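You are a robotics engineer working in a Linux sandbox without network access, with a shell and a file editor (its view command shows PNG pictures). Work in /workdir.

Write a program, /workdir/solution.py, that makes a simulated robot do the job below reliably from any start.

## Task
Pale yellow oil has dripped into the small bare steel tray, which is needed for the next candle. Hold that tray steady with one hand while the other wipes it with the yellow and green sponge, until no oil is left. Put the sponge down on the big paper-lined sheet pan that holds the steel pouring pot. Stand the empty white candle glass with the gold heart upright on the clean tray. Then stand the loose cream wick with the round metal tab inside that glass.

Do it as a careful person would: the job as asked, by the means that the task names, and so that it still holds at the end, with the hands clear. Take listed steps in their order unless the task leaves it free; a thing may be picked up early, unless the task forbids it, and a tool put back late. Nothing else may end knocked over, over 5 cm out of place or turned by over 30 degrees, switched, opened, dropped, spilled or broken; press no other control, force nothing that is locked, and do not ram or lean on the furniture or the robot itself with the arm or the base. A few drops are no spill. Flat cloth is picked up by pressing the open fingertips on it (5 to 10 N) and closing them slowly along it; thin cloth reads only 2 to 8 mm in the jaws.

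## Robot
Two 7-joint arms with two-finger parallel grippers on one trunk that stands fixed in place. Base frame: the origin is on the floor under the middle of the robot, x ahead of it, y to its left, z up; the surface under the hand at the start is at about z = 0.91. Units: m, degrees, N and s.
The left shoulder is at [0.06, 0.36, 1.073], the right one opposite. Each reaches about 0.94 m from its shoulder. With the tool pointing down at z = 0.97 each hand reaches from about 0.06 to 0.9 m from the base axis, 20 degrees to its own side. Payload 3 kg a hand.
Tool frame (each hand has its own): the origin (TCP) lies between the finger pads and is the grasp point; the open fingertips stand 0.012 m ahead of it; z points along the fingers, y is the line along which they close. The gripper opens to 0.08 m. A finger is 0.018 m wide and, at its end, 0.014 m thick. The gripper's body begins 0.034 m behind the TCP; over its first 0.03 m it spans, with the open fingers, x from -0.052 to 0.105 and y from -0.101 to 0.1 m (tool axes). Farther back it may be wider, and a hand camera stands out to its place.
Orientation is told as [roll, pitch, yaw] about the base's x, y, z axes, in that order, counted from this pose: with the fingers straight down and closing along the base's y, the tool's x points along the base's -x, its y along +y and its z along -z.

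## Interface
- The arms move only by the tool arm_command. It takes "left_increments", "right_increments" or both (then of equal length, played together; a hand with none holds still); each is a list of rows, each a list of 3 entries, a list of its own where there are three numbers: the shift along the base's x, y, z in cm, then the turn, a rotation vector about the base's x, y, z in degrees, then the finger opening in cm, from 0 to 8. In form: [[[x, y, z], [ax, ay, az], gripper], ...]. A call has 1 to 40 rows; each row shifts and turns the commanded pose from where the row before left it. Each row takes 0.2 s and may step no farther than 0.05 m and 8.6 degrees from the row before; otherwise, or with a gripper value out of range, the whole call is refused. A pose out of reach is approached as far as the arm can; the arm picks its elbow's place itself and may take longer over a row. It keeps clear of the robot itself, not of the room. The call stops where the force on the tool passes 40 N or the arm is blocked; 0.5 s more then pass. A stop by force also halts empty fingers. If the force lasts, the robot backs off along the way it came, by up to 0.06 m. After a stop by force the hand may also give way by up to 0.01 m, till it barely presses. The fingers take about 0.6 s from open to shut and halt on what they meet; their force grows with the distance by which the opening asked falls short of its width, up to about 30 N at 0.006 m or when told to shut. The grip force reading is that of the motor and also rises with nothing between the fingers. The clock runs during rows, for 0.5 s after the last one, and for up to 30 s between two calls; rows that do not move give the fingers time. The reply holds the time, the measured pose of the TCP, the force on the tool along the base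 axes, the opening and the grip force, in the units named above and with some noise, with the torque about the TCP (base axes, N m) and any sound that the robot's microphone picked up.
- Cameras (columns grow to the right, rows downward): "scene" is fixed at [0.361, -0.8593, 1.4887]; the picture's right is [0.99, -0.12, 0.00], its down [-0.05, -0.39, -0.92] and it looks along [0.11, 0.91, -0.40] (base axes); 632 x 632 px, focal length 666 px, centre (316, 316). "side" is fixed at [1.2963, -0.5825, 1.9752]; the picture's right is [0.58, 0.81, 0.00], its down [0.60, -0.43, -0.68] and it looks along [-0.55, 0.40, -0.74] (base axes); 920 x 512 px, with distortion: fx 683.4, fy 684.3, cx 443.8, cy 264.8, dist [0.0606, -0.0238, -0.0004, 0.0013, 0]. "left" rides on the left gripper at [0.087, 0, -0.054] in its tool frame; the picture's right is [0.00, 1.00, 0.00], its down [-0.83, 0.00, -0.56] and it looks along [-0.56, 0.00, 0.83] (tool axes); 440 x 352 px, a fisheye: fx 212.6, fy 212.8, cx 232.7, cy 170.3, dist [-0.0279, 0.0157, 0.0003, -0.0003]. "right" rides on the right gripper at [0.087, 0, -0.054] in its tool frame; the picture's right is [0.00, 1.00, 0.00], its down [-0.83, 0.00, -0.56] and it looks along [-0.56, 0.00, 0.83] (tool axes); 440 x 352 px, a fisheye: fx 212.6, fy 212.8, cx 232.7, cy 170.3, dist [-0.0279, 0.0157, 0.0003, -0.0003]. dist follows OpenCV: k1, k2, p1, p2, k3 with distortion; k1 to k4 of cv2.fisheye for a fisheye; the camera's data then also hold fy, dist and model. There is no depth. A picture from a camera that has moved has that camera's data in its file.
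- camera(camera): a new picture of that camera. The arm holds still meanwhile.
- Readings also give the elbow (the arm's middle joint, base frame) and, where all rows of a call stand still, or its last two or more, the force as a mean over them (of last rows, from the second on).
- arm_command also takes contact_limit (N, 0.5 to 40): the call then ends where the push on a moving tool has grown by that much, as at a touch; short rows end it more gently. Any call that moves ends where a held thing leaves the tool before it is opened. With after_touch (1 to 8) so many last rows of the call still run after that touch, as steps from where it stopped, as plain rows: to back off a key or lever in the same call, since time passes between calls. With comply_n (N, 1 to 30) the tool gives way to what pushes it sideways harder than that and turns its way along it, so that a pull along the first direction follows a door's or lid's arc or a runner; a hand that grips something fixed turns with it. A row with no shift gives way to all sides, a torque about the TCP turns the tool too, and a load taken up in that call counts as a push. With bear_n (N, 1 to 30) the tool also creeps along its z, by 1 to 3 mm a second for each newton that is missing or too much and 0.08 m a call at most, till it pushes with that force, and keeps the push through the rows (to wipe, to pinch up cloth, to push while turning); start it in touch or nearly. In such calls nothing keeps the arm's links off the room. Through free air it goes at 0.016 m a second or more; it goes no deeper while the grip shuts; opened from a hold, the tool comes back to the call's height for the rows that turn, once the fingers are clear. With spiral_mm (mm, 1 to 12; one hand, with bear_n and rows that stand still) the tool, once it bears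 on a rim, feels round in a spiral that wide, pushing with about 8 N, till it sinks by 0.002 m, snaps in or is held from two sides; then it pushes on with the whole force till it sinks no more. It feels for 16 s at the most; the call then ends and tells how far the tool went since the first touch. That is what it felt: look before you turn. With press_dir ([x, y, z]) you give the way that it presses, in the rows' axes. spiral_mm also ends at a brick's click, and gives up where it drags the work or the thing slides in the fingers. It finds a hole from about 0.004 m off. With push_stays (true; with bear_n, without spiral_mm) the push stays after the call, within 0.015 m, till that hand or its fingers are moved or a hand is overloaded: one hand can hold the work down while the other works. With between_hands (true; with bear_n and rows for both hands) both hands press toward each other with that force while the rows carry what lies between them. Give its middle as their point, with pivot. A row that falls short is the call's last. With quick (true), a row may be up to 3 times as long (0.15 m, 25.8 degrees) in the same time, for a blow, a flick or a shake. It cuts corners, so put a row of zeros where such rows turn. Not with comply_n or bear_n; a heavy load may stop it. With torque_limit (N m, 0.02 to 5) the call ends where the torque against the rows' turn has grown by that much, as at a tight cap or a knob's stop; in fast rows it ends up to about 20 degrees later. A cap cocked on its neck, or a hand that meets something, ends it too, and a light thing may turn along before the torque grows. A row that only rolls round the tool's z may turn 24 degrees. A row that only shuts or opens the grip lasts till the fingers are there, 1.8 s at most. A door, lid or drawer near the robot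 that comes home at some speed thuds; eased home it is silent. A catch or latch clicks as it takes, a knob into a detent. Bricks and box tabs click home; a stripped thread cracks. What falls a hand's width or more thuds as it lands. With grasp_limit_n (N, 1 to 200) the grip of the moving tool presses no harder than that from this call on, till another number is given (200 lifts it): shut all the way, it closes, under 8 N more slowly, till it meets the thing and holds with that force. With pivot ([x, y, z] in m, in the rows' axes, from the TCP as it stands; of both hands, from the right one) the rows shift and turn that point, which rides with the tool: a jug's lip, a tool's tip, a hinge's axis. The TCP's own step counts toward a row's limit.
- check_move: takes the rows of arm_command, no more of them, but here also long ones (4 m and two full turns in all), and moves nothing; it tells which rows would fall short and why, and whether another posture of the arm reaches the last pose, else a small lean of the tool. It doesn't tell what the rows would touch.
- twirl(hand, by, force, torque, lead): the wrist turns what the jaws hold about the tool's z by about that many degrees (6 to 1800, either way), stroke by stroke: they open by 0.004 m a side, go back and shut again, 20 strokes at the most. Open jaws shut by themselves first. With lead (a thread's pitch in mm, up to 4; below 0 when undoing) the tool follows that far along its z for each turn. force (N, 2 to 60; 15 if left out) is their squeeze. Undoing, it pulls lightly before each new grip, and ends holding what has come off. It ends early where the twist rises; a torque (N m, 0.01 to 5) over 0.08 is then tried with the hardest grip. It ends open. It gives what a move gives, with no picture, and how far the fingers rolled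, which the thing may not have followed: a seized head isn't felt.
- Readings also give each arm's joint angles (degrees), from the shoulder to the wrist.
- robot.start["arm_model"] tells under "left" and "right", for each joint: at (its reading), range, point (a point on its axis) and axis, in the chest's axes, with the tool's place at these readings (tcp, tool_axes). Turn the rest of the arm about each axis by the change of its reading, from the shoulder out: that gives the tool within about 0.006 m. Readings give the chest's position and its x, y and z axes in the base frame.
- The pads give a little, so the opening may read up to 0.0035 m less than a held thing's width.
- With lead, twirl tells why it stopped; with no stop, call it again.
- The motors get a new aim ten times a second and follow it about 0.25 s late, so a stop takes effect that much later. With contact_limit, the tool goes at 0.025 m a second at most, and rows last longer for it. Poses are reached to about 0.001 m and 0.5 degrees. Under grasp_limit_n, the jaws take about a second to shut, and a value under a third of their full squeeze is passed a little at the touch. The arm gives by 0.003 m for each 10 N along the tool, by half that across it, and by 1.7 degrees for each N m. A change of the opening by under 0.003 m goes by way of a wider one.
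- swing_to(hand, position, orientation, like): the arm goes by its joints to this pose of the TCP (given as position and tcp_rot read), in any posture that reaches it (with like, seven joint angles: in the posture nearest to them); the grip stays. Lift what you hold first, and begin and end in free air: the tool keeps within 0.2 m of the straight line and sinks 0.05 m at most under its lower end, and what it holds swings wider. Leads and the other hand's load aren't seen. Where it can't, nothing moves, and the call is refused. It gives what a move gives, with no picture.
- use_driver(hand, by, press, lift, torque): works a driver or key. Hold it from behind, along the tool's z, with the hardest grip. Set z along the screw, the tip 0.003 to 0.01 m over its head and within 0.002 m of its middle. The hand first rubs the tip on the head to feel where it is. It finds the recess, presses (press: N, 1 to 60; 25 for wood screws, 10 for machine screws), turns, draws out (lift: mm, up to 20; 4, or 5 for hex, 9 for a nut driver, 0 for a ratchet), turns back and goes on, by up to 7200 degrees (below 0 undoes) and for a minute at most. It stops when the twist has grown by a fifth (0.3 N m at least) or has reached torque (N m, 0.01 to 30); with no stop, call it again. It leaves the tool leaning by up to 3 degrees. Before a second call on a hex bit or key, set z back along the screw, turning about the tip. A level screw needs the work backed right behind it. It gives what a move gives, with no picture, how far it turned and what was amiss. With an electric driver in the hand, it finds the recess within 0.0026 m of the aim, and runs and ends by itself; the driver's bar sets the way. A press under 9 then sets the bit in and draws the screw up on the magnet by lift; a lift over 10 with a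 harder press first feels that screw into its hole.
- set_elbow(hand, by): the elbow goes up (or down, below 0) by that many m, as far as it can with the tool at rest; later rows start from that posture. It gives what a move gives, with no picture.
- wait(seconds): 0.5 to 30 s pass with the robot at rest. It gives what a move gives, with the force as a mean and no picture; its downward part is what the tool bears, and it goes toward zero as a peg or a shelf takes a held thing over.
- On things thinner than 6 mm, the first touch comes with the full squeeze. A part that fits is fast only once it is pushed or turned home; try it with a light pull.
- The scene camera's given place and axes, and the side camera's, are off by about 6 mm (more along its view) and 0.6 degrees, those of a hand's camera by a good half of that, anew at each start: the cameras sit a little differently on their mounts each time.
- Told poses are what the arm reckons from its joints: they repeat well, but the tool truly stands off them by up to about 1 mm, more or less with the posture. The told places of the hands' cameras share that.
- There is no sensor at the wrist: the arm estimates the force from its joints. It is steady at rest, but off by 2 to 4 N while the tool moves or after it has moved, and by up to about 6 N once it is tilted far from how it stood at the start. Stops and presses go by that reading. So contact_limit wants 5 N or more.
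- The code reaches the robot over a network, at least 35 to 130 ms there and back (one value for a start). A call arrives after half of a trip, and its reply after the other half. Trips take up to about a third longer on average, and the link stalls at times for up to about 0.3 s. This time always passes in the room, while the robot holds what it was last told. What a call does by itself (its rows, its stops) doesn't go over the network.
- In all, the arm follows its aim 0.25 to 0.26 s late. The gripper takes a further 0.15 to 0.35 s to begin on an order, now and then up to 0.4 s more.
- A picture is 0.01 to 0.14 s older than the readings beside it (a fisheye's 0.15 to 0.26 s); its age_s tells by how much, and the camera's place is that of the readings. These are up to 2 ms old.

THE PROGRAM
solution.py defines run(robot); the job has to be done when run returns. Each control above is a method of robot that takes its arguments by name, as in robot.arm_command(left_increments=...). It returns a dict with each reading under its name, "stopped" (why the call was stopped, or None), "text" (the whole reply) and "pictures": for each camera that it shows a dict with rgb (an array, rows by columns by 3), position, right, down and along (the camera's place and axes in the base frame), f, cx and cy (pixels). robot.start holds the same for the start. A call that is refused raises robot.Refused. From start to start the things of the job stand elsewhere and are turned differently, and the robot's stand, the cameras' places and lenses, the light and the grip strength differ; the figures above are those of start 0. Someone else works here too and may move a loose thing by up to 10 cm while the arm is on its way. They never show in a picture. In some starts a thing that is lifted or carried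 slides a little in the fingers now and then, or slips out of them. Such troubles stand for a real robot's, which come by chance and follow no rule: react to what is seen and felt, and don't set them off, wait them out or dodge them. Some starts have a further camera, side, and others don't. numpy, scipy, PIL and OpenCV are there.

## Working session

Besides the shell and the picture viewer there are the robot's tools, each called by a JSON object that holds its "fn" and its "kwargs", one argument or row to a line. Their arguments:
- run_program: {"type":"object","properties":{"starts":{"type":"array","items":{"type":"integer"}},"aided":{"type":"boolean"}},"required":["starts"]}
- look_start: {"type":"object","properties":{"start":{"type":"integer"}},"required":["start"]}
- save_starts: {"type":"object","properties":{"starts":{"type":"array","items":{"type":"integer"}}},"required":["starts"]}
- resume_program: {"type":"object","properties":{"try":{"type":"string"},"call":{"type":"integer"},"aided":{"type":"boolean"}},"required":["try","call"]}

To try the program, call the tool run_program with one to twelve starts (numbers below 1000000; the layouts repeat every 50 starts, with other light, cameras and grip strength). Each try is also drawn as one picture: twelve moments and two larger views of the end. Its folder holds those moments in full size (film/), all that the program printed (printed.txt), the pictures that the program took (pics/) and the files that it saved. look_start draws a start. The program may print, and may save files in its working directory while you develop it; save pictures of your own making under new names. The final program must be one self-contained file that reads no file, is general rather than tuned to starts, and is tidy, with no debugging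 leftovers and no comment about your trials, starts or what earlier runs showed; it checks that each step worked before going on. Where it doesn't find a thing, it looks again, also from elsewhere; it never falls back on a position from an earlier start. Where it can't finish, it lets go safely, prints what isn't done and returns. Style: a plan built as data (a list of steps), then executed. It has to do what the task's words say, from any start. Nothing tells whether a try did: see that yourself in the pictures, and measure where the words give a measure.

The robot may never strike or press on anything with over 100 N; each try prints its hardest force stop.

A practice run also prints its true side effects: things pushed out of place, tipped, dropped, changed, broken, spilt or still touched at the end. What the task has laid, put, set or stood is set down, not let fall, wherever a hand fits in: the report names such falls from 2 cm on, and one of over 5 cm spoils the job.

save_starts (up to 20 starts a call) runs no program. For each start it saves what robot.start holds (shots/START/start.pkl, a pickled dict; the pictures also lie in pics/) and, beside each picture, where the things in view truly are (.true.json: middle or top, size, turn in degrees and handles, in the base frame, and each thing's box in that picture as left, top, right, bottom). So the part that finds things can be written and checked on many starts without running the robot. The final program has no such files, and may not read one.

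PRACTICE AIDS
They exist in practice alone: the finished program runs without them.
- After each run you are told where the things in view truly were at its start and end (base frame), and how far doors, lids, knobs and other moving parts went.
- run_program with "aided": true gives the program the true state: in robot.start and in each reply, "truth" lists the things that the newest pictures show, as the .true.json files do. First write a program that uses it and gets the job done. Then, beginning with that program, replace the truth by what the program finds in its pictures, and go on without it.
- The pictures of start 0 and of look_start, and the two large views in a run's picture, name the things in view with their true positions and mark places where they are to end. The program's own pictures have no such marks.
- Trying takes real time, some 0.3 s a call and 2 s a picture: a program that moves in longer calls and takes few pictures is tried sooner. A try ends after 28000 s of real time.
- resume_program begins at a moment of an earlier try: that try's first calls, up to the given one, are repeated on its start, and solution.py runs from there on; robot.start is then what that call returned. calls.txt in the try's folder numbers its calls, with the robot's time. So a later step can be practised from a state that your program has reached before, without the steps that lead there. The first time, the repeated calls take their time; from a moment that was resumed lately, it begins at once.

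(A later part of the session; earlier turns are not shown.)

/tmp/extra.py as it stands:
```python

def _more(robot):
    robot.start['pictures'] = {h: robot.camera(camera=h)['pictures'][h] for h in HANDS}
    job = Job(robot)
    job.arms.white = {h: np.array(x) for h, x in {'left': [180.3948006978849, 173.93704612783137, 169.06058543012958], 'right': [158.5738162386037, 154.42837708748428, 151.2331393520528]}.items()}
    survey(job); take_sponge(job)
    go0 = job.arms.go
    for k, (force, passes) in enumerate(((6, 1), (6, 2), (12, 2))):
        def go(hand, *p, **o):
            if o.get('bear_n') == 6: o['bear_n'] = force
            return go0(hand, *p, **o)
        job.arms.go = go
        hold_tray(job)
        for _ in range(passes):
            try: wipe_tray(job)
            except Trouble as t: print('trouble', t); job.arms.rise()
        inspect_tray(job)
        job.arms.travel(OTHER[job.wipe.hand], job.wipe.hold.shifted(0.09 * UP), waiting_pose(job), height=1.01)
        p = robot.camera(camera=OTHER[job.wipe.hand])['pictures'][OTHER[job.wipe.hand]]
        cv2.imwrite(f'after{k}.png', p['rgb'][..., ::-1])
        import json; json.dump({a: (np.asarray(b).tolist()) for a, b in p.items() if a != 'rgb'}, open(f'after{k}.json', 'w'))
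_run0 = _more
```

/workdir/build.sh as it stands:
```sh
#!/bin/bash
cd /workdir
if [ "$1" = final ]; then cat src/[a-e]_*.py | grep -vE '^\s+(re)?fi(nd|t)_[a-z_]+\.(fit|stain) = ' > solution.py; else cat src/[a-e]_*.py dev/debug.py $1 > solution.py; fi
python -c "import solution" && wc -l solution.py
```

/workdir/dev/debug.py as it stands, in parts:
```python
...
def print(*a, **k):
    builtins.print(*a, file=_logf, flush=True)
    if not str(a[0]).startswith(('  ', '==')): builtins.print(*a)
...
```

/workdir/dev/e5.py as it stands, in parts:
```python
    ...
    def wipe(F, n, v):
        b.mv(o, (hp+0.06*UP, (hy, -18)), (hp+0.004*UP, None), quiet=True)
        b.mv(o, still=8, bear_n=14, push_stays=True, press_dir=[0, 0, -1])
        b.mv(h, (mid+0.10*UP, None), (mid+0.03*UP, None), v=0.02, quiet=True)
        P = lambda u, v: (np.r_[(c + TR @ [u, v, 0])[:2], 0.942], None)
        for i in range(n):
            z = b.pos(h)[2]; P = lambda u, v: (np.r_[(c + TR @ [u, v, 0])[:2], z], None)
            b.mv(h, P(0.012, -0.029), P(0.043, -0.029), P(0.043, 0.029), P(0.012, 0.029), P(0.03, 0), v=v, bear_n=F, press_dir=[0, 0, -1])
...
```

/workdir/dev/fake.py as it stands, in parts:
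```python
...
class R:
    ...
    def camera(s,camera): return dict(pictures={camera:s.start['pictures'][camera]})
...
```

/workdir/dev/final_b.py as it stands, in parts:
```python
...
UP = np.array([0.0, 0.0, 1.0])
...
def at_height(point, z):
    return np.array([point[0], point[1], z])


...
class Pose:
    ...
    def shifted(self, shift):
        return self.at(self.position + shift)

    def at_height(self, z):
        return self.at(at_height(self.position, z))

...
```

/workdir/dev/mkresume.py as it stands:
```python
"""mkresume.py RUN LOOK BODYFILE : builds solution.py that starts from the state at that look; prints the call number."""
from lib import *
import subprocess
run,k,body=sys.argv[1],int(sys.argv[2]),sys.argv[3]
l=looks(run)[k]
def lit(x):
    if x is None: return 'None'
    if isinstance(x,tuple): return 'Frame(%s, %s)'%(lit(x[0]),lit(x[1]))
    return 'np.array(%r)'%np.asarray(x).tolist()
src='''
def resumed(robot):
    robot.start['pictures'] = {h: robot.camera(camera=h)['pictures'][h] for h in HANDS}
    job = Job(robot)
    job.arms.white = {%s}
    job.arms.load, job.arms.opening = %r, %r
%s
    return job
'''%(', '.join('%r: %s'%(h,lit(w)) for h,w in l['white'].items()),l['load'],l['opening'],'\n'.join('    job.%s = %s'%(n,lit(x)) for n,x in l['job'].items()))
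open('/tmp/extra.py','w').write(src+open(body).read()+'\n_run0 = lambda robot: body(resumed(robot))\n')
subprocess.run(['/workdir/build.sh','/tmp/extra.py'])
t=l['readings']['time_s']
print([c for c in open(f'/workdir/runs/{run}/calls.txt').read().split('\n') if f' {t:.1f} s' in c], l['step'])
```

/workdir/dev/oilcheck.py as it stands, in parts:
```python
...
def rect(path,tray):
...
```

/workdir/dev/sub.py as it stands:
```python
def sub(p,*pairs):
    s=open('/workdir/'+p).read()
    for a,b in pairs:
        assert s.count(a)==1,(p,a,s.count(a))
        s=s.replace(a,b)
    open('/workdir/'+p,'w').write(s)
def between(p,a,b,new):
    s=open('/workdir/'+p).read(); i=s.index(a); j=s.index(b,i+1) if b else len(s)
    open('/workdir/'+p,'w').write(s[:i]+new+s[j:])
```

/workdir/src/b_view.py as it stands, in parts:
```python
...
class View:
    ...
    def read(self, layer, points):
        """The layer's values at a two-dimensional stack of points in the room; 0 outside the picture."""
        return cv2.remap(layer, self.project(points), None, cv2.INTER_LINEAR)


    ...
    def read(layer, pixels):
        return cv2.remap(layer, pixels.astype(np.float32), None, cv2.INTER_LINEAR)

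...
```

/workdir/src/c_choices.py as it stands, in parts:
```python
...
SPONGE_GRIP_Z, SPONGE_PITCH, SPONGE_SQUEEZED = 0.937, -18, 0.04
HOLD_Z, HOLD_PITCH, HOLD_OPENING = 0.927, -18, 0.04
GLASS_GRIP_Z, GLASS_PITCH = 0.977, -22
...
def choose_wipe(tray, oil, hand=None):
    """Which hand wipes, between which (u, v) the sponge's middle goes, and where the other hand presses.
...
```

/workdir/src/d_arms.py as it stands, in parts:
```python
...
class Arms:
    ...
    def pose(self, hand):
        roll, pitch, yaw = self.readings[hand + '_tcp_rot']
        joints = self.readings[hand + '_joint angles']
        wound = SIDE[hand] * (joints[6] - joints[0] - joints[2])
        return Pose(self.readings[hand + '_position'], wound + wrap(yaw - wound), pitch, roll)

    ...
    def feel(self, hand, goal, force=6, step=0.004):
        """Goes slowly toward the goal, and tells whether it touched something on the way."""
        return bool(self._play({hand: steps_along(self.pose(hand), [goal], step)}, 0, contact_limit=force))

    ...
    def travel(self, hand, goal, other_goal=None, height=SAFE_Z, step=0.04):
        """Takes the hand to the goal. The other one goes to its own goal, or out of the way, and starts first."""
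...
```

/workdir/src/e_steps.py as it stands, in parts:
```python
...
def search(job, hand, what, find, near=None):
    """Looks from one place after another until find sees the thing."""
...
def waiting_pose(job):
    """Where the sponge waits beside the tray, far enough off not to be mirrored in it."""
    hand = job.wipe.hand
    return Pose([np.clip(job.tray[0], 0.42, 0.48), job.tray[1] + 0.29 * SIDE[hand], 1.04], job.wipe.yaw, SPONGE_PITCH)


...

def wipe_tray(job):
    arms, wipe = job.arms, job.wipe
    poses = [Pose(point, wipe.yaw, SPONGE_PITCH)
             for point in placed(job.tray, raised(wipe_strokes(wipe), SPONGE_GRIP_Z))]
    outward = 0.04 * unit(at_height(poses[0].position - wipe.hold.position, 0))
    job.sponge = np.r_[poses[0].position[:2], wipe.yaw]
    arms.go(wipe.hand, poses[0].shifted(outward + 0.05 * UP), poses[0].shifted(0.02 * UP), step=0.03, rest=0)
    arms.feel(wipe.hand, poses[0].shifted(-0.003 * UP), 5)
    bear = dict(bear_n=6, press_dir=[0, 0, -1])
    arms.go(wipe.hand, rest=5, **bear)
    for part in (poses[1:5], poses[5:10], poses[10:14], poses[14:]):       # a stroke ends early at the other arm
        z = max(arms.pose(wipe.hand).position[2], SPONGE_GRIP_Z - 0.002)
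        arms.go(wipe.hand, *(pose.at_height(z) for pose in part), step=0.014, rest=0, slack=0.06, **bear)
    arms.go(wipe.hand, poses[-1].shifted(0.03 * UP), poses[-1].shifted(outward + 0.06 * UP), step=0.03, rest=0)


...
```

```bash
cd /workdir/dev; cat > x_specks.py <<'E'
def body(job):
    import json
    arms, robot = job.arms, job.arms.robot
    job.oil = np.array([[-0.052, -0.013], [-0.01, 0.019], [-0.031, 0.003]])
    job.wipe = choose_wipe(job.tray, job.oil, 'right')
    at = arms.pose('left')
    def shot(name):
        arms.travel('left', at, waiting_pose(job), height=1.01)
        p = robot.camera(camera='left')['pictures']['left']
        cv2.imwrite(f'{name}.png', p['rgb'][..., ::-1])
        json.dump({a: (np.asarray(b).tolist()) for a, b in p.items() if a != 'rgb'}, open(f'{name}.json', 'w'))
    shot('s0')
    for k in (1, 2, 3):
        for _ in range(2): arms.readings = robot.wait(seconds=30)
        shot(f's{k}')
E
python mkresume.py 076_start38 11 x_specks.py
```

```text
1592 solution.py
['36 54.1 s arm_command'] 
```

{"fn": "resume_program", "kwargs": {
  "try": "076_start38",
  "call": 36
}}

```text
start 38: the program ran to its end; ended at 242 s after 16 calls; force stops 0; side effects: sponge is still touched; picture: runs/077_start38/film.png
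truly, at the start (base frame, m): sponge middle [0.349, -0.045, 0.926]; drip tray middle [0.42, 0.13, 0.915], turned -90.0 degrees; front sheet pan top [0.735, -0.074, 0.912], turned -91.0 degrees; candle glass middle [0.716, -0.009, 0.956], turned -91.0 degrees; drip tray top [0.423, 0.13, 0.912], turned -90.0 degrees; tabbed wick middle [0.749, -0.077, 0.918], turned -91.0 degrees; stirring stick middle [0.74, -0.244, 0.914], turned -3.0 degrees; stirring stick middle [0.738, -0.193, 0.914], turned -2.0 degrees; sheet pan middle [0.735, -0.074, 0.923], turned -91.0 degrees; beaker middle [0.834, -0.186, 0.947], turned 95.0 degrees; beaker middle [0.838, -0.243, 0.947], turned 95.0 degrees; parchment liner middle [0.743, -0.074, 0.914], its own corners [[0.59, 0.137, 0.913], [0.585, -0.281, 0.913], [0.889, -0.263, 0.932], [0.893, 0.111, 0.93]], 100% lying open; curled label strip middle [0.632, 0.031, 0.927], turned -91.0 degrees; candle glass middle [0.718, 0.093, 0.956], turned -91.0 degrees
truly, at the end (base frame, m): sponge middle [0.421, -0.156, 1.025]; drip tray middle [0.42, 0.13, 0.915], turned -90.0 degrees; front sheet pan top [0.735, -0.074, 0.912], turned -91.0 degrees; candle glass middle [0.716, -0.009, 0.956], turned -91.0 degrees; drip tray top [0.423, 0.13, 0.912], turned -90.0 degrees; tabbed wick middle [0.749, -0.077, 0.918], turned -91.0 degrees; curled label strip middle [0.632, 0.031, 0.927], turned -91.0 degrees; stirring stick middle [0.738, -0.193, 0.914], turned -2.0 degrees; candle glass middle [0.718, 0.093, 0.956], turned -91.0 degrees; sheet pan middle [0.735, -0.074, 0.923], turned -91.0 degrees; stirring stick middle [0.74, -0.244, 0.914], turned -3.0 degrees; parchment liner middle [0.743, -0.074, 0.914], its own corners [[0.59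, 0.137, 0.913], [0.585, -0.281, 0.913], [0.889, -0.263, 0.932], [0.893, 0.111, 0.93]], 100% lying open; kitchen scale tare button middle [0.594, 0.465, 0.929], slid to -0.0 (shut 0.0, open 0.002); beaker middle [0.834, -0.186, 0.947], turned 95.0 degrees; pouring pot middle [0.819, 0.03, 0.972], turned 89.0 degrees; beaker middle [0.838, -0.243, 0.947], turned 95.0 degrees
truly, parts that move: kitchen scale tare button slides from 0 (shut) to 2 (open) mm: -0 at the start, -0 to -0 on the way, -0 at the end; thermometer key slides from 0 (shut) to 2 (open) mm: -0 at the start, -0 to -0 on the way, -0 at the end
END t 242.1
```

```bash
cd /workdir; cp dev/final_candidate_075.py solution.py; cat > dev/specks.py <<'E'
import sys; sys.path.insert(0,'/workdir/dev')
from oilcheck import *
t=[]
for f in sorted(glob.glob(f'/workdir/runs/{sys.argv[1]}/s?.png')):
    a=cv2.resize(rect(f,(.42,.13,-90))[:,100:],None,fx=1.9,fy=1.9,interpolation=cv2.INTER_CUBIC); cv2.putText(a,os.path.basename(f),(5,20),0,.6,(0,0,255),2); t.append(a)
t+=[np.zeros_like(t[0])]*(-len(t)%4)
cv2.imwrite('/tmp/specks.png',np.vstack([np.hstack(t[i:i+4]) for i in range(0,len(t),4)]))
E
python dev/specks.py 077_start38
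```

```text
(no output)
```

View /tmp/specks.png

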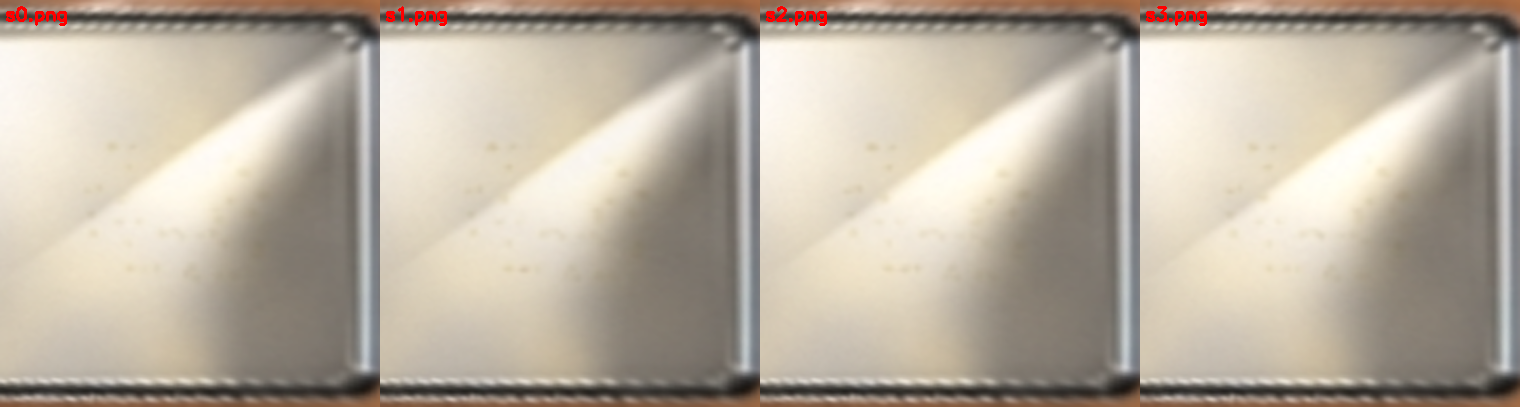

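```bash
cd /workdir/dev; cat > x_specks.py <<'E'
def body(job):
    import json
    arms, robot = job.arms, job.arms.robot
    job.oil = np.array([[-0.052, -0.013], [-0.01, 0.019], [-0.031, 0.003]])
    job.wipe = choose_wipe(job.tray, job.oil, 'right')
    at = arms.pose('left')
    def shot(name):
        arms.go('right', waiting_pose(job))
        arms.travel('left', at, waiting_pose(job), height=1.01)
        p = robot.camera(camera='left')['pictures']['left']
        cv2.imwrite(f'{name}.png', p['rgb'][..., ::-1])
        json.dump({a: (np.asarray(b).tolist()) for a, b in p.items() if a != 'rgb'}, open(f'{name}.json', 'w'))
    def hold():
        hold = job.wipe.hold
        arms.travel('left', hold.shifted(0.018 * UP), waiting_pose(job), height=0.98)
        arms.feel('left', hold.shifted(-0.007 * UP), 5)
        arms.go('left', rest=6, bear_n=12, push_stays=True, press_dir=[0, 0, -1])
    go0 = arms.go
    shot('s0')
    for k, force in enumerate((9, 9, 9, 12, 12, 12, 15)):
        def go(hand, *p, **o):
            if o.get('bear_n') == 6: o['bear_n'] = force
            return go0(hand, *p, **o)
        arms.go = go
        hold()
        try: wipe_tray(job)
        except Trouble as t:
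            print('trouble', k, t); arms.go('right', arms.pose('right').at_height(1.0))
        shot(f's{k + 1}')
E
python mkresume.py 076_start38 11 x_specks.py
```

```text
1606 solution.py
['36 54.1 s arm_command'] 
```

{"fn": "resume_program", "kwargs": {
  "try": "076_start38",
  "call": 36
}}

```text
start 38: the program ran to its end; ended at 233 s after 98 calls; force stops 3, the hardest at 40 N; side effects: sponge is still touched; picture: runs/078_start38/film.png
truly, at the start (base frame, m): sponge middle [0.349, -0.045, 0.926]; drip tray middle [0.42, 0.13, 0.915], turned -90.0 degrees; front sheet pan top [0.735, -0.074, 0.912], turned -91.0 degrees; candle glass middle [0.716, -0.009, 0.956], turned -91.0 degrees; drip tray top [0.423, 0.13, 0.912], turned -90.0 degrees; tabbed wick middle [0.749, -0.077, 0.918], turned -91.0 degrees; stirring stick middle [0.74, -0.244, 0.914], turned -3.0 degrees; stirring stick middle [0.738, -0.193, 0.914], turned -2.0 degrees; sheet pan middle [0.735, -0.074, 0.923], turned -91.0 degrees; beaker middle [0.834, -0.186, 0.947], turned 95.0 degrees; beaker middle [0.838, -0.243, 0.947], turned 95.0 degrees; parchment liner middle [0.743, -0.074, 0.914], its own corners [[0.59, 0.137, 0.913], [0.585, -0.281, 0.913], [0.889, -0.263, 0.932], [0.893, 0.111, 0.93]], 100% lying open; curled label strip middle [0.632, 0.031, 0.927], turned -91.0 degrees; candle glass middle [0.718, 0.093, 0.956], turned -91.0 degrees
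truly, at the end (base frame, m): sponge middle [0.421, -0.157, 1.035]; drip tray middle [0.434, 0.133, 0.915], turned -84.0 degrees; front sheet pan top [0.735, -0.074, 0.912], turned -91.0 degrees; candle glass middle [0.716, -0.009, 0.956], turned -91.0 degrees; drip tray top [0.437, 0.134, 0.912], turned -84.0 degrees; tabbed wick middle [0.749, -0.077, 0.918], turned -91.0 degrees; curled label strip middle [0.632, 0.031, 0.927], turned -91.0 degrees; stirring stick middle [0.738, -0.193, 0.914], turned -2.0 degrees; candle glass middle [0.718, 0.093, 0.956], turned -91.0 degrees; sheet pan middle [0.735, -0.074, 0.923], turned -91.0 degrees; stirring stick middle [0.74, -0.244, 0.914], turned -3.0 degrees; parchment liner middle [0.743, -0.074, 0.914], its own corners [[0.59, 0.137, 0.913], [0.585, -0.281, 0.913], [0.889, -0.263, 0.932], [0.893, 0.111, 0.93]], 100% lying open; kitchen scale tare button middle [0.594, 0.465, 0.929], slid to -0.0 (shut 0.0, open 0.002); beaker middle [0.834, -0.186, 0.947], turned 95.0 degrees; pouring pot middle [0.819, 0.03, 0.972], turned 89.0 degrees; beaker middle [0.838, -0.243, 0.947], turned 95.0 degrees
truly, parts that move: kitchen scale tare button slides from 0 (shut) to 2 (open) mm: -0 at the start, -0 to -0 on the way, -0 at the end
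trouble 4 a move was stopped: stopped in row 15 (right hand): the force on the tool passed its limit at 40 N (the readings are from after the stop); the commanded pose is now the measured one
trouble 5 a move was stopped: stopped in row 8 (right hand): the force on the tool passed its limit at 40 N (the readings are from after the stop); the commanded pose is now the measured one
trouble 6 a move was stopped: stopped in row 7 (right hand): the force on the tool passed its limit at 40 N (the readings are from after the stop); the commanded pose is now the measured one
END t 233.1
```

```bash
cd /workdir; cp dev/final_candidate_075.py solution.py; python dev/specks.py 078_start38; grep " r n.*bear_n\|trouble" runs/078_start38/log.txt | cut -c1-105
```

```text
     67.9 r n0 [0.4216, 0.0996, 0.9379] [90.0, -18.0, 0.0] e4.3 F [0.5, 1.0, 6.7] w 0.0428 6.9 q [35, 12,
     69.5 r n5 [0.4107, 0.0947, 0.9362] [90.0, -18.0, -0.0] e2.1 F [0.3, 5.6, 9.4] w 0.0428 6.7 q [35, 11
     73.1 r n15 [0.4432, 0.0892, 0.9349] [90.0, -18.0, 0.0] e2.1 F [-3.8, 1.4, 8.4] w 0.0428 6.8 q [32, 1
     75.7 r n10 [0.4452, 0.1089, 0.9336] [90.0, -18.0, 0.0] e1.5 F [-6.5, 1.4, 9.3] w 0.0429 6.8 q [34, 1
     77.9 r n8 [0.4216, 0.0982, 0.9338] [90.0, -18.0, -0.0] e1.8 F [-3.3, -1.2, 10.1] w 0.0428 7.1 q [33,
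     95.2 r n0 [0.4203, 0.0989, 0.9375] [90.0, -18.0, -0.0] e4.2 F [-0.7, 1.3, 7.2] w 0.0428 6.6 q [32, 1
     96.8 r n5 [0.4117, 0.0946, 0.936] [90.0, -18.0, 0.0] e1.9 F [-0.5, 3.5, 7.5] w 0.0428 7.3 q [32, 11,
    100.4 r n15 [0.4433, 0.0896, 0.9334] [90.0, -18.0, 0.0] e3.0 F [-6.4, -0.2, 11.1] w 0.0429 6.7 q [30,
    103.0 r n10 [0.4447, 0.1082, 0.9338] [90.0, -18.0, 0.0] e1.3 F [-4.6, -0.2, 9.1] w 0.0428 6.7 q [31, 
    105.2 r n8 [0.4214, 0.099, 0.9336] [90.0, -18.0, -0.0] e1.6 F [-3.1, -2.1, 8.0] w 0.0428 6.5 q [31, 1
    122.3 r n0 [0.4206, 0.0995, 0.9372] [90.0, -18.0, 0.0] e2.4 F [0.0, 0.8, 7.4] w 0.0428 6.5 q [30, 12,
    123.9 r n5 [0.4114, 0.0948, 0.9351] [90.0, -18.0, -0.0] e2.5 F [-0.4, 3.7, 5.0] w 0.0428 7.0 q [30, 1
    127.5 r n15 [0.4433, 0.0891, 0.9333] [90.0, -18.0, 0.0] e2.4 F [-5.2, 1.2, 8.6] w 0.0429 7.6 q [28, 1
    130.2 r n10 [0.4457, 0.109, 0.9337] [90.0, -18.0, 0.0] e1.6 F [-4.5, 1.0, 8.6] w 0.0429 7.5 q [29, 16
    132.4 r n8 [0.4208, 0.0986, 0.9337] [90.0, -18.0, 0.0] e1.5 F [-3.5, -0.5, 9.5] w 0.0428 6.5 q [29, 1
    149.8 r n0 [0.4204, 0.0993, 0.9364] [90.0, -18.0, -0.0] e5.1 F [-0.6, 0.6, 8.6] w 0.0429 6.5 q [29, 1
    151.4 r n5 [0.4121, 0.0956, 0.9331] [90.0, -18.0, -0.0] e4.0 F [0.5, 5.2, 9.4] w 0.0429 6.6 q [28, 12
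    155.0 r n15 [0.4432, 0.0891, 0.9304] [90.0, -18.0, 0.0] e4.9 F [-5.2, 1.2, 12.0] w 0.043 7.9 q [26, 1
    157.6 r n10 [0.4452, 0.1089, 0.9301] [90.0, -18.0, -0.0] e4.9 F [-5.1, -0.4, 12.7] w 0.043 6.7 q [28,
    159.8 r n8 [0.421, 0.0986, 0.9288] [90.0, -18.0, -0.0] e6.2 F [-3.8, -2.0, 10.8] w 0.0429 6.7 q [27, 
    177.2 r n0 [0.4208, 0.0998, 0.9318] [90.0, -18.0, -0.0] e5.9 F [-1.7, -0.9, 7.7] w 0.043 7.4 q [28, 1
    178.8 r n5 [0.4116, 0.0943, 0.9302] [90.0, -18.0, -0.0] e4.9 F [0.1, 4.9, 10.7] w 0.0428 6.7 q [27, 1
    182.5 r n15 [0.4329, 0.0898, 0.9303] [90.0, -18.0, 0.0] e12.8 F [-0.9, 0.6, 6.4] w 0.0428 6.6 q [26, 
trouble 4 a move was stopped: stopped in row 15 (right hand): the force on the tool passed its limit at 4
    199.5 r n0 [0.4215, 0.0986, 0.9302] [90.0, -18.0, -0.0] e4.9 F [-1.0, 1.2, 8.0] w 0.043 7.5 q [27, 13
    201.1 r n5 [0.4111, 0.0949, 0.9291] [90.0, -18.0, -0.0] e6.1 F [1.8, 4.2, 9.4] w 0.0429 7.0 q [27, 12
    204.7 r n15 [0.4427, 0.0891, 0.9285] [90.0, -18.0, 0.0] e6.9 F [-3.4, -0.7, 11.9] w 0.0426 6.0 q [25,
    206.8 r n10 [0.4023, 0.1047, 0.9296] [90.0, -18.0, 0.0] e43.0 F [-0.5, -0.1, 7.9] w 0.0428 6.7 q [27,
trouble 5 a move was stopped: stopped in row 8 (right hand): the force on the tool passed its limit at 40
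    224.1 r n0 [0.4211, 0.099, 0.9293] [90.0, -18.0, -0.0] e6.5 F [-0.1, 2.5, 10.9] w 0.043 7.4 q [28, 13
    225.8 r n5 [0.4123, 0.0961, 0.9284] [90.0, -18.0, 0.0] e7.2 F [1.1, 7.3, 14.5] w 0.0428 6.1 q [27, 12
    227.7 r n15 [0.446, 0.1018, 0.9296] [90.0, -17.0, 0.0] e13.2 F [-0.4, 0.1, 5.8] w 0.0428 6.1 q [27, 1
trouble 6 a move was stopped: stopped in row 7 (right hand): the force on the tool passed its limit at 40
```

View /tmp/specks.png

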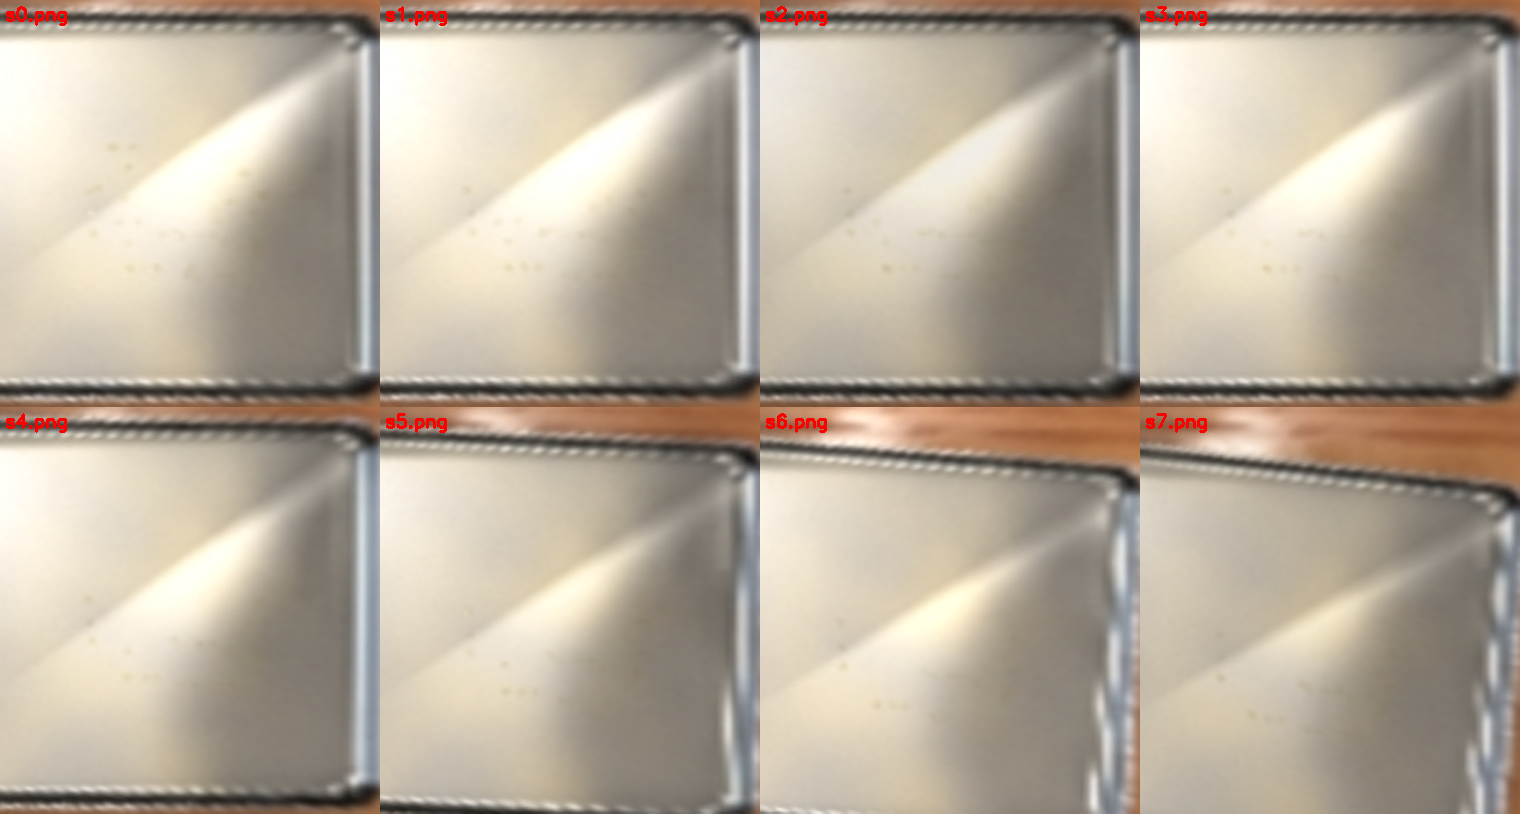

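```bash
cd /workdir; python - <<'E'
import glob,re
for f in sorted(glob.glob('runs/07[03]_*/log.txt')+glob.glob('runs/06[0-9]_*/log.txt')):
    s=open(f).read()
    if '== survey' not in s: continue
    for m in re.finditer(r'== wipe_tray.*?\n(.*?)(?===)',s,re.S):
        rows=[l for l in m.group(1).split('\n') if 'bear_n' in l]
        z=[float(re.search(r'\[[-\d.]+, [-\d.]+, ([\d.]+)\]',l).group(1)) for l in rows]
        g=[float(re.search(r' w [\d.]+ ([\d.]+)',l).group(1)) for l in rows]
        if z: print(f[5:-8],rows[0].split()[1],'z',min(z),max(z),'grip',round(sum(g)/len(g),1),'STOP' if any('stopped' in l for l in rows) else '')
E
```

```text
064_start206 l z 0.9372 0.9409 grip 6.7 
064_start209 r z 0.9337 0.9372 grip 6.8 
064_start211 r z 0.934 0.9374 grip 7.0 
064_start213 r z 0.9374 0.9394 grip 6.8 
064_start215 l z 0.937 0.9418 grip 6.6 
064_start217 r z 0.9347 0.9358 grip 7.1 
064_start219 l z 0.9359 0.9378 grip 7.1 
064_start222 r z 0.9335 0.9381 grip 7.1 
064_start226 l z 0.9341 0.9372 grip 7.1 
064_start228 l z 0.9356 0.9397 grip 6.8 
064_start231 r z 0.9372 0.9404 grip 6.8 
064_start235 l z 0.935 0.9388 grip 6.7 
070_start303 l z 0.936 0.9385 grip 6.9 
070_start308 r z 0.934 0.9377 grip 7.1 
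070_start311 r z 0.9354 0.9399 grip 7.0 
070_start312 r z 0.9338 0.9378 grip 7.0 
070_start317 r z 0.936 0.9392 grip 6.8 
070_start320 r z 0.9353 0.9379 grip 7.1 
070_start324 l z 0.9348 0.9389 grip 6.8 
070_start328 l z 0.9347 0.939 grip 7.1 
070_start329 r z 0.9333 0.9371 grip 6.9 
070_start335 l z 0.9369 0.9395 grip 7.0 
073_start228 l z 0.9345 0.9385 grip 6.8 
073_start311 r z 0.9361 0.941 grip 6.7 
073_start320 r z 0.9353 0.9383 grip 6.7 
073_start324 l z 0.9343 0.9381 grip 6.9 
073_start402 r z 0.9345 0.9392 grip 7.2 
073_start416 l z 0.9363 0.9383 grip 6.6 
073_start430 r z 0.9363 0.9393 grip 7.1 
073_start433 l z 0.9358 0.9395 grip 6.8 
```

```bash
cd /workdir/dev; python - <<'E'
from sub import sub
sub('src/e_steps.py',("""def wipe_tray(job):
    arms, wipe = job.arms, job.wipe
""",'''def wipe_tray(job):
    """A firm press leaves less behind, so it is raised as far as the fingertips stay clear of the tray's floor."""
    arms, wipe, press = job.arms, job.wipe, WIPE_PRESS[0]
'''),("""    bear = dict(bear_n=6, press_dir=[0, 0, -1])
    arms.go(wipe.hand, rest=5, **bear)
    for part in (poses[1:5], poses[5:10], poses[10:14], poses[14:]):       # a stroke ends early at the other arm
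        z = max(arms.pose(wipe.hand).position[2], SPONGE_GRIP_Z - 0.002)
        arms.go(wipe.hand, *(pose.at_height(z) for pose in part), step=0.014, rest=0, slack=0.06, **bear)
""","""    arms.go(wipe.hand, rest=12, bear_n=press, press_dir=[0, 0, -1])
    for part in [poses[1:5]] + 2 * [poses[5:10], poses[10:14], poses[14:]]:
        z = max(arms.pose(wipe.hand).position[2], WIPE_Z)
        arms.go(wipe.hand, *(pose.at_height(z) for pose in part), step=0.014, rest=0, bear_n=press,
                press_dir=[0, 0, -1], slack=0.06)       # a stroke ends early at the other arm
        press = float(np.clip(press + 400 * (arms.pose(wipe.hand).position[2] - WIPE_Z), *WIPE_PRESS))
"""))
sub('src/c_choices.py',("""HOLD_Z, HOLD_PITCH""","""WIPE_Z, WIPE_PRESS = 0.9335, (6, 10)            # the hand's height on a well squashed sponge; least and most N
HOLD_Z, HOLD_PITCH"""))
E
cd /workdir; ./build.sh
```

```text
1565 solution.py
```

{"fn": "run_program", "kwargs": {
  "starts": [38,45,329,222,215]
}}

```text
start 38: the program ran to its end; ended at 178 s after 116 calls; force stops 0; side effects: none; picture: runs/079_start38/film.png
truly, at the start (base frame, m): sponge middle [0.349, -0.045, 0.926]; drip tray middle [0.42, 0.13, 0.915], turned -90.0 degrees; front sheet pan top [0.735, -0.074, 0.912], turned -91.0 degrees; candle glass middle [0.716, -0.009, 0.956], turned -91.0 degrees; drip tray top [0.423, 0.13, 0.912], turned -90.0 degrees; tabbed wick middle [0.749, -0.077, 0.918], turned -91.0 degrees; stirring stick middle [0.74, -0.244, 0.914], turned -3.0 degrees; stirring stick middle [0.738, -0.193, 0.914], turned -2.0 degrees; sheet pan middle [0.735, -0.074, 0.923], turned -91.0 degrees; beaker middle [0.834, -0.186, 0.947], turned 95.0 degrees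; beaker middle [0.838, -0.243, 0.947], turned 95.0 degrees; parchment liner middle [0.743, -0.074, 0.914], its own corners [[0.59, 0.137, 0.913], [0.585, -0.281, 0.913], [0.889, -0.263, 0.932], [0.893, 0.111, 0.93]], 100% lying open; curled label strip middle [0.632, 0.031, 0.927], turned -91.0 degrees; candle glass middle [0.718, 0.093, 0.956], turned -91.0 degrees
truly, at the end (base frame, m): sponge middle [0.647, -0.144, 0.929]; drip tray middle [0.421, 0.13, 0.915], turned -90.0 degrees; front sheet pan top [0.735, -0.074, 0.912], turned -91.0 degrees; candle glass middle [0.422, 0.131, 0.957], turned -66.0 degrees; drip tray top [0.424, 0.13, 0.912], turned -90.0 degrees; tabbed wick middle [0.438, 0.149, 1.006], turned 52.0 degrees; kitchen scale tare button middle [0.594, 0.465, 0.929], slid to -0.0 (shut 0.0, open 0.002); fig candle middle [0.63, -0.61, 0.954], turned -90.0 degrees; thermometer key middle [0.6, 0.662, 0.924], slid to -0.0 (shut 0.0, open 0.002); tool drawer middle [0.487, -0.48, 0.829], slid to 0.0 (shut 0.0, open 0.3); probe thermometer middle [0.6, 0.76, 0.917], turned -90.0 degrees; kitchen scale middle [0.68, 0.52, 0.919], turned -90.0 degrees; pine candle middle [0.65, -0.73, 0.954], turned -90.0 degrees
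truly, parts that move: kitchen scale tare button slides from 0 (shut) to 2 (open) mm: -0 at the start, -0 to -0 on the way, -0 at the end; label drawer slides from 0 (shut) to 300 (open) mm: 0 at the start, 0 to 0 on the way, 0 at the end; thermometer key slides from 0 (shut) to 2 (open) mm: -0 at the start, -0 to -0 on the way, -0 at the end; tool drawer slides from 0 (shut) to 300 (open) mm: 0 at the start, 0 to 0 on the way, 0 at the end
Done.
END t 178.1

start 45: the program ran to its end; ended at 181 s after 114 calls; force stops 0; side effects: none; picture: runs/079_start45/film.png
truly, at the start (base frame, m): sponge middle [0.518, -0.185, 0.926]; drip tray middle [0.47, 0.13, 0.915], turned -90.0 degrees; front sheet pan top [0.785, -0.074, 0.912], turned -91.0 degrees; candle glass middle [0.766, -0.009, 0.956], turned -91.0 degrees; drip tray top [0.473, 0.13, 0.912], turned -90.0 degrees; tabbed wick middle [0.799, -0.077, 0.918], turned -91.0 degrees; curled label strip middle [0.682, 0.031, 0.927], turned -91.0 degrees; kitchen scale tare button middle [0.644, 0.465, 0.929], slid to -0.0 (shut 0.0, open 0.002); candle glass middle [0.768, 0.093, 0.956], turned -91.0 degrees
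truly, at the end (base frame, m): sponge middle [0.685, -0.154, 0.929]; drip tray middle [0.47, 0.13, 0.915], turned -90.0 degrees; front sheet pan top [0.785, -0.074, 0.912], turned -91.0 degrees; candle glass middle [0.471, 0.126, 0.957], turned -79.0 degrees; drip tray top [0.473, 0.13, 0.912], turned -90.0 degrees; tabbed wick middle [0.475, 0.13, 1.005], turned 56.0 degrees; kitchen scale tare button middle [0.644, 0.465, 0.929], slid to -0.0 (shut 0.0, open 0.002); fig candle middle [0.68, -0.61, 0.954], turned -90.0 degrees; tool drawer middle [0.537, -0.48, 0.829], slid to 0.0 (shut 0.0, open 0.3); thermometer key middle [0.65, 0.662, 0.924], slid to -0.0 (shut 0.0, open 0.002)
truly, parts that move: kitchen scale tare button slides from 0 (shut) to 2 (open) mm: -0 at the start, -0 to -0 on the way, -0 at the end; label drawer slides from 0 (shut) to 300 (open) mm: 0 at the start, 0 to 0 on the way, 0 at the end; tool drawer slides from 0 (shut) to 300 (open) mm: 0 at the start, 0 to 0 on the way, 0 at the end; thermometer key slides from 0 (shut) to 2 (open) mm: -0 at the start, -0 to -0 on the way, -0 at the end
Done.
END t 180.8

start 329: the program ran to its end; ended at 181 s after 117 calls; force stops 0; side effects: none; picture: runs/079_start329/film.png
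truly, at the start (base frame, m): sponge middle [0.447, -0.005, 0.926]; drip tray middle [0.42, 0.18, 0.915], turned -90.0 degrees; front sheet pan top [0.735, -0.024, 0.912], turned -91.0 degrees; candle glass middle [0.716, 0.041, 0.956], turned -91.0 degrees; drip tray top [0.423, 0.18, 0.912], turned -90.0 degrees; tabbed wick middle [0.749, -0.027, 0.918], turned -91.0 degrees; stirring stick middle [0.738, -0.143, 0.914], turned -2.0 degrees; stirring stick middle [0.74, -0.194, 0.914], turned -3.0 degrees; sheet pan middle [0.735, -0.024, 0.923], turned -91.0 degrees; curled label strip middle [0.632, 0.081, 0.927], turned -91.0 degrees; parchment liner middle [0.743, -0.024, 0.914], its own corners [[0.59, 0.187, 0.913], [0.585, -0.231, 0.913], [0.889, -0.213, 0.932], [0.893, 0.161, 0.93]], 100% lying open; beaker middle [0.834, -0.136, 0.947], turned 95.0 degrees; kitchen scale tare button middle [0.594, 0.515, 0.929], slid to -0.0 (shut 0.0, open 0.002); beaker middle [0.838, -0.193, 0.947], turned 95.0 degrees; candle glass middle [0.718, 0.143, 0.956], turned -91.0 degrees; pouring pot middle [0.819, 0.08, 0.972], turned 89.0 degrees
truly, at the end (base frame, m): sponge middle [0.651, -0.094, 0.929]; drip tray middle [0.421, 0.18, 0.915], turned -90.0 degrees; front sheet pan top [0.735, -0.024, 0.912], turned -91.0 degrees; candle glass middle [0.418, 0.185, 0.957], turned -71.0 degrees; drip tray top [0.424, 0.18, 0.912], turned -90.0 degrees; tabbed wick middle [0.415, 0.187, 1.005], turned 63.0 degrees; kitchen scale tare button middle [0.594, 0.515, 0.929], slid to -0.0 (shut 0.0, open 0.002); fig candle middle [0.63, -0.56, 0.954], turned -90.0 degrees; tool drawer middle [0.487, -0.43, 0.829], slid to 0.0 (shut 0.0, open 0.3); pine candle middle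 [0.65, -0.68, 0.954], turned -90.0 degrees; thermometer key middle [0.6, 0.712, 0.924], slid to -0.0 (shut 0.0, open 0.002); kitchen scale middle [0.68, 0.57, 0.919], turned -90.0 degrees; probe thermometer middle [0.6, 0.81, 0.917], turned -90.0 degrees; wooden lid middle [0.63, -0.8, 1.0], turned -90.0 degrees
truly, parts that move: kitchen scale tare button slides from 0 (shut) to 2 (open) mm: -0 at the start, -0 to -0 on the way, -0 at the end; label drawer slides from 0 (shut) to 300 (open) mm: 0 at the start, 0 to 0 on the way, 0 at the end; thermometer key slides from 0 (shut) to 2 (open) mm: -0 at the start, -0 to -0 on the way, -0 at the end; tool drawer slides from 0 (shut) to 300 (open) mm: 0 at the start, 0 to 0 on the way, 0 at the end
wipe the oil out of the tray: the sponge has left the right hand
Done.
END t 181.2

start 222: the program ran to its end; ended at 165 s after 108 calls; force stops 0; side effects: none; picture: runs/079_start222/film.png
truly, at the start (base frame, m): sponge middle [0.344, -0.037, 0.926]; drip tray middle [0.42, 0.18, 0.915], turned -90.0 degrees; front sheet pan top [0.735, -0.024, 0.912], turned -91.0 degrees; candle glass middle [0.716, 0.041, 0.956], turned -91.0 degrees; drip tray top [0.423, 0.18, 0.912], turned -90.0 degrees; tabbed wick middle [0.749, -0.027, 0.918], turned -91.0 degrees; curled label strip middle [0.632, 0.081, 0.927], turned -91.0 degrees; candle glass middle [0.718, 0.143, 0.956], turned -91.0 degrees; label drawer middle [0.487, 0.33, 0.829], slid to 0.0 (shut 0.0, open 0.3); kitchen scale tare button middle [0.594, 0.515, 0.929], slid to -0.0 (shut 0.0, open 0.002); pouring pot middle [0.819, 0.08, 0.972], turned 89.0 degrees
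truly, at the end (base frame, m): sponge middle [0.641, -0.095, 0.929]; drip tray middle [0.42, 0.18, 0.915], turned -90.0 degrees; front sheet pan top [0.735, -0.024, 0.912], turned -91.0 degrees; candle glass middle [0.418, 0.183, 0.957], turned -75.0 degrees; drip tray top [0.423, 0.18, 0.912], turned -90.0 degrees; tabbed wick middle [0.42, 0.185, 1.005], turned 56.0 degrees; kitchen scale tare button middle [0.594, 0.515, 0.929], slid to -0.0 (shut 0.0, open 0.002); fig candle middle [0.63, -0.56, 0.954], turned -90.0 degrees; tool drawer middle [0.487, -0.43, 0.829], slid to 0.0 (shut 0.0, open 0.3); pine candle middle [0.65, -0.68, 0.954], turned -90.0 degrees; kitchen scale middle [0.68, 0.57, 0.919], turned -90.0 degrees; label drawer middle [0.487, 0.33, 0.829], slid to 0.0 (shut 0.0, open 0.3); probe thermometer middle [0.6, 0.81, 0.917], turned -90.0 degrees; wooden lid middle [0.63, -0.8, 1.0], turned -90.0 degrees
truly, parts that move: label drawer slides from 0 (shut) to 300 (open) mm: 0 at the start, 0 to 0 on the way, 0 at the end; kitchen scale tare button slides from 0 (shut) to 2 (open) mm: -0 at the start, -0 to -0 on the way, -0 at the end; thermometer key slides from 0 (shut) to 2 (open) mm: -0 at the start, -0 to -0 on the way, -0 at the end; tool drawer slides from 0 (shut) to 300 (open) mm: 0 at the start, 0 to 0 on the way, 0 at the end
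Done.
END t 164.9

start 215: the program ran to its end; ended at 177 s after 108 calls; force stops 0; side effects: none; picture: runs/079_start215/film.png
truly, at the start (base frame, m): sponge middle [0.452, -0.108, 0.926]; drip tray middle [0.486, 0.172, 0.915], turned 126.0 degrees; front sheet pan top [0.785, -0.024, 0.912], turned -91.0 degrees; candle glass middle [0.766, 0.041, 0.956], turned -91.0 degrees; drip tray top [0.484, 0.17, 0.912], turned 126.0 degrees; tabbed wick middle [0.799, -0.027, 0.918], turned -91.0 degrees; curled label strip middle [0.682, 0.081, 0.927], turned -91.0 degrees
truly, at the end (base frame, m): sponge middle [0.696, -0.1, 0.929]; drip tray middle [0.486, 0.172, 0.915], turned 126.0 degrees; front sheet pan top [0.785, -0.024, 0.912], turned -91.0 degrees; candle glass middle [0.492, 0.173, 0.957], turned -72.0 degrees; drip tray top [0.484, 0.17, 0.912], turned 126.0 degrees; tabbed wick middle [0.493, 0.172, 1.005], turned 76.0 degrees; kitchen scale tare button middle [0.644, 0.515, 0.929], slid to -0.0 (shut 0.0, open 0.002); fig candle middle [0.68, -0.56, 0.954], turned -90.0 degrees; tool drawer middle [0.537, -0.43, 0.829], slid to 0.0 (shut 0.0, open 0.3)
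truly, parts that move: label drawer slides from 0 (shut) to 300 (open) mm: 0 at the start, 0 to 0 on the way, 0 at the end; tool drawer slides from 0 (shut) to 300 (open) mm: 0 at the start, 0 to 0 on the way, 0 at the end; kitchen scale tare button slides from 0 (shut) to 2 (open) mm: -0 at the start, -0 to -0 on the way, -0 at the end; thermometer key slides from 0 (shut) to 2 (open) mm: -0 at the start, -0 to -0 on the way, -0 at the end
Done.
END t 176.7
```

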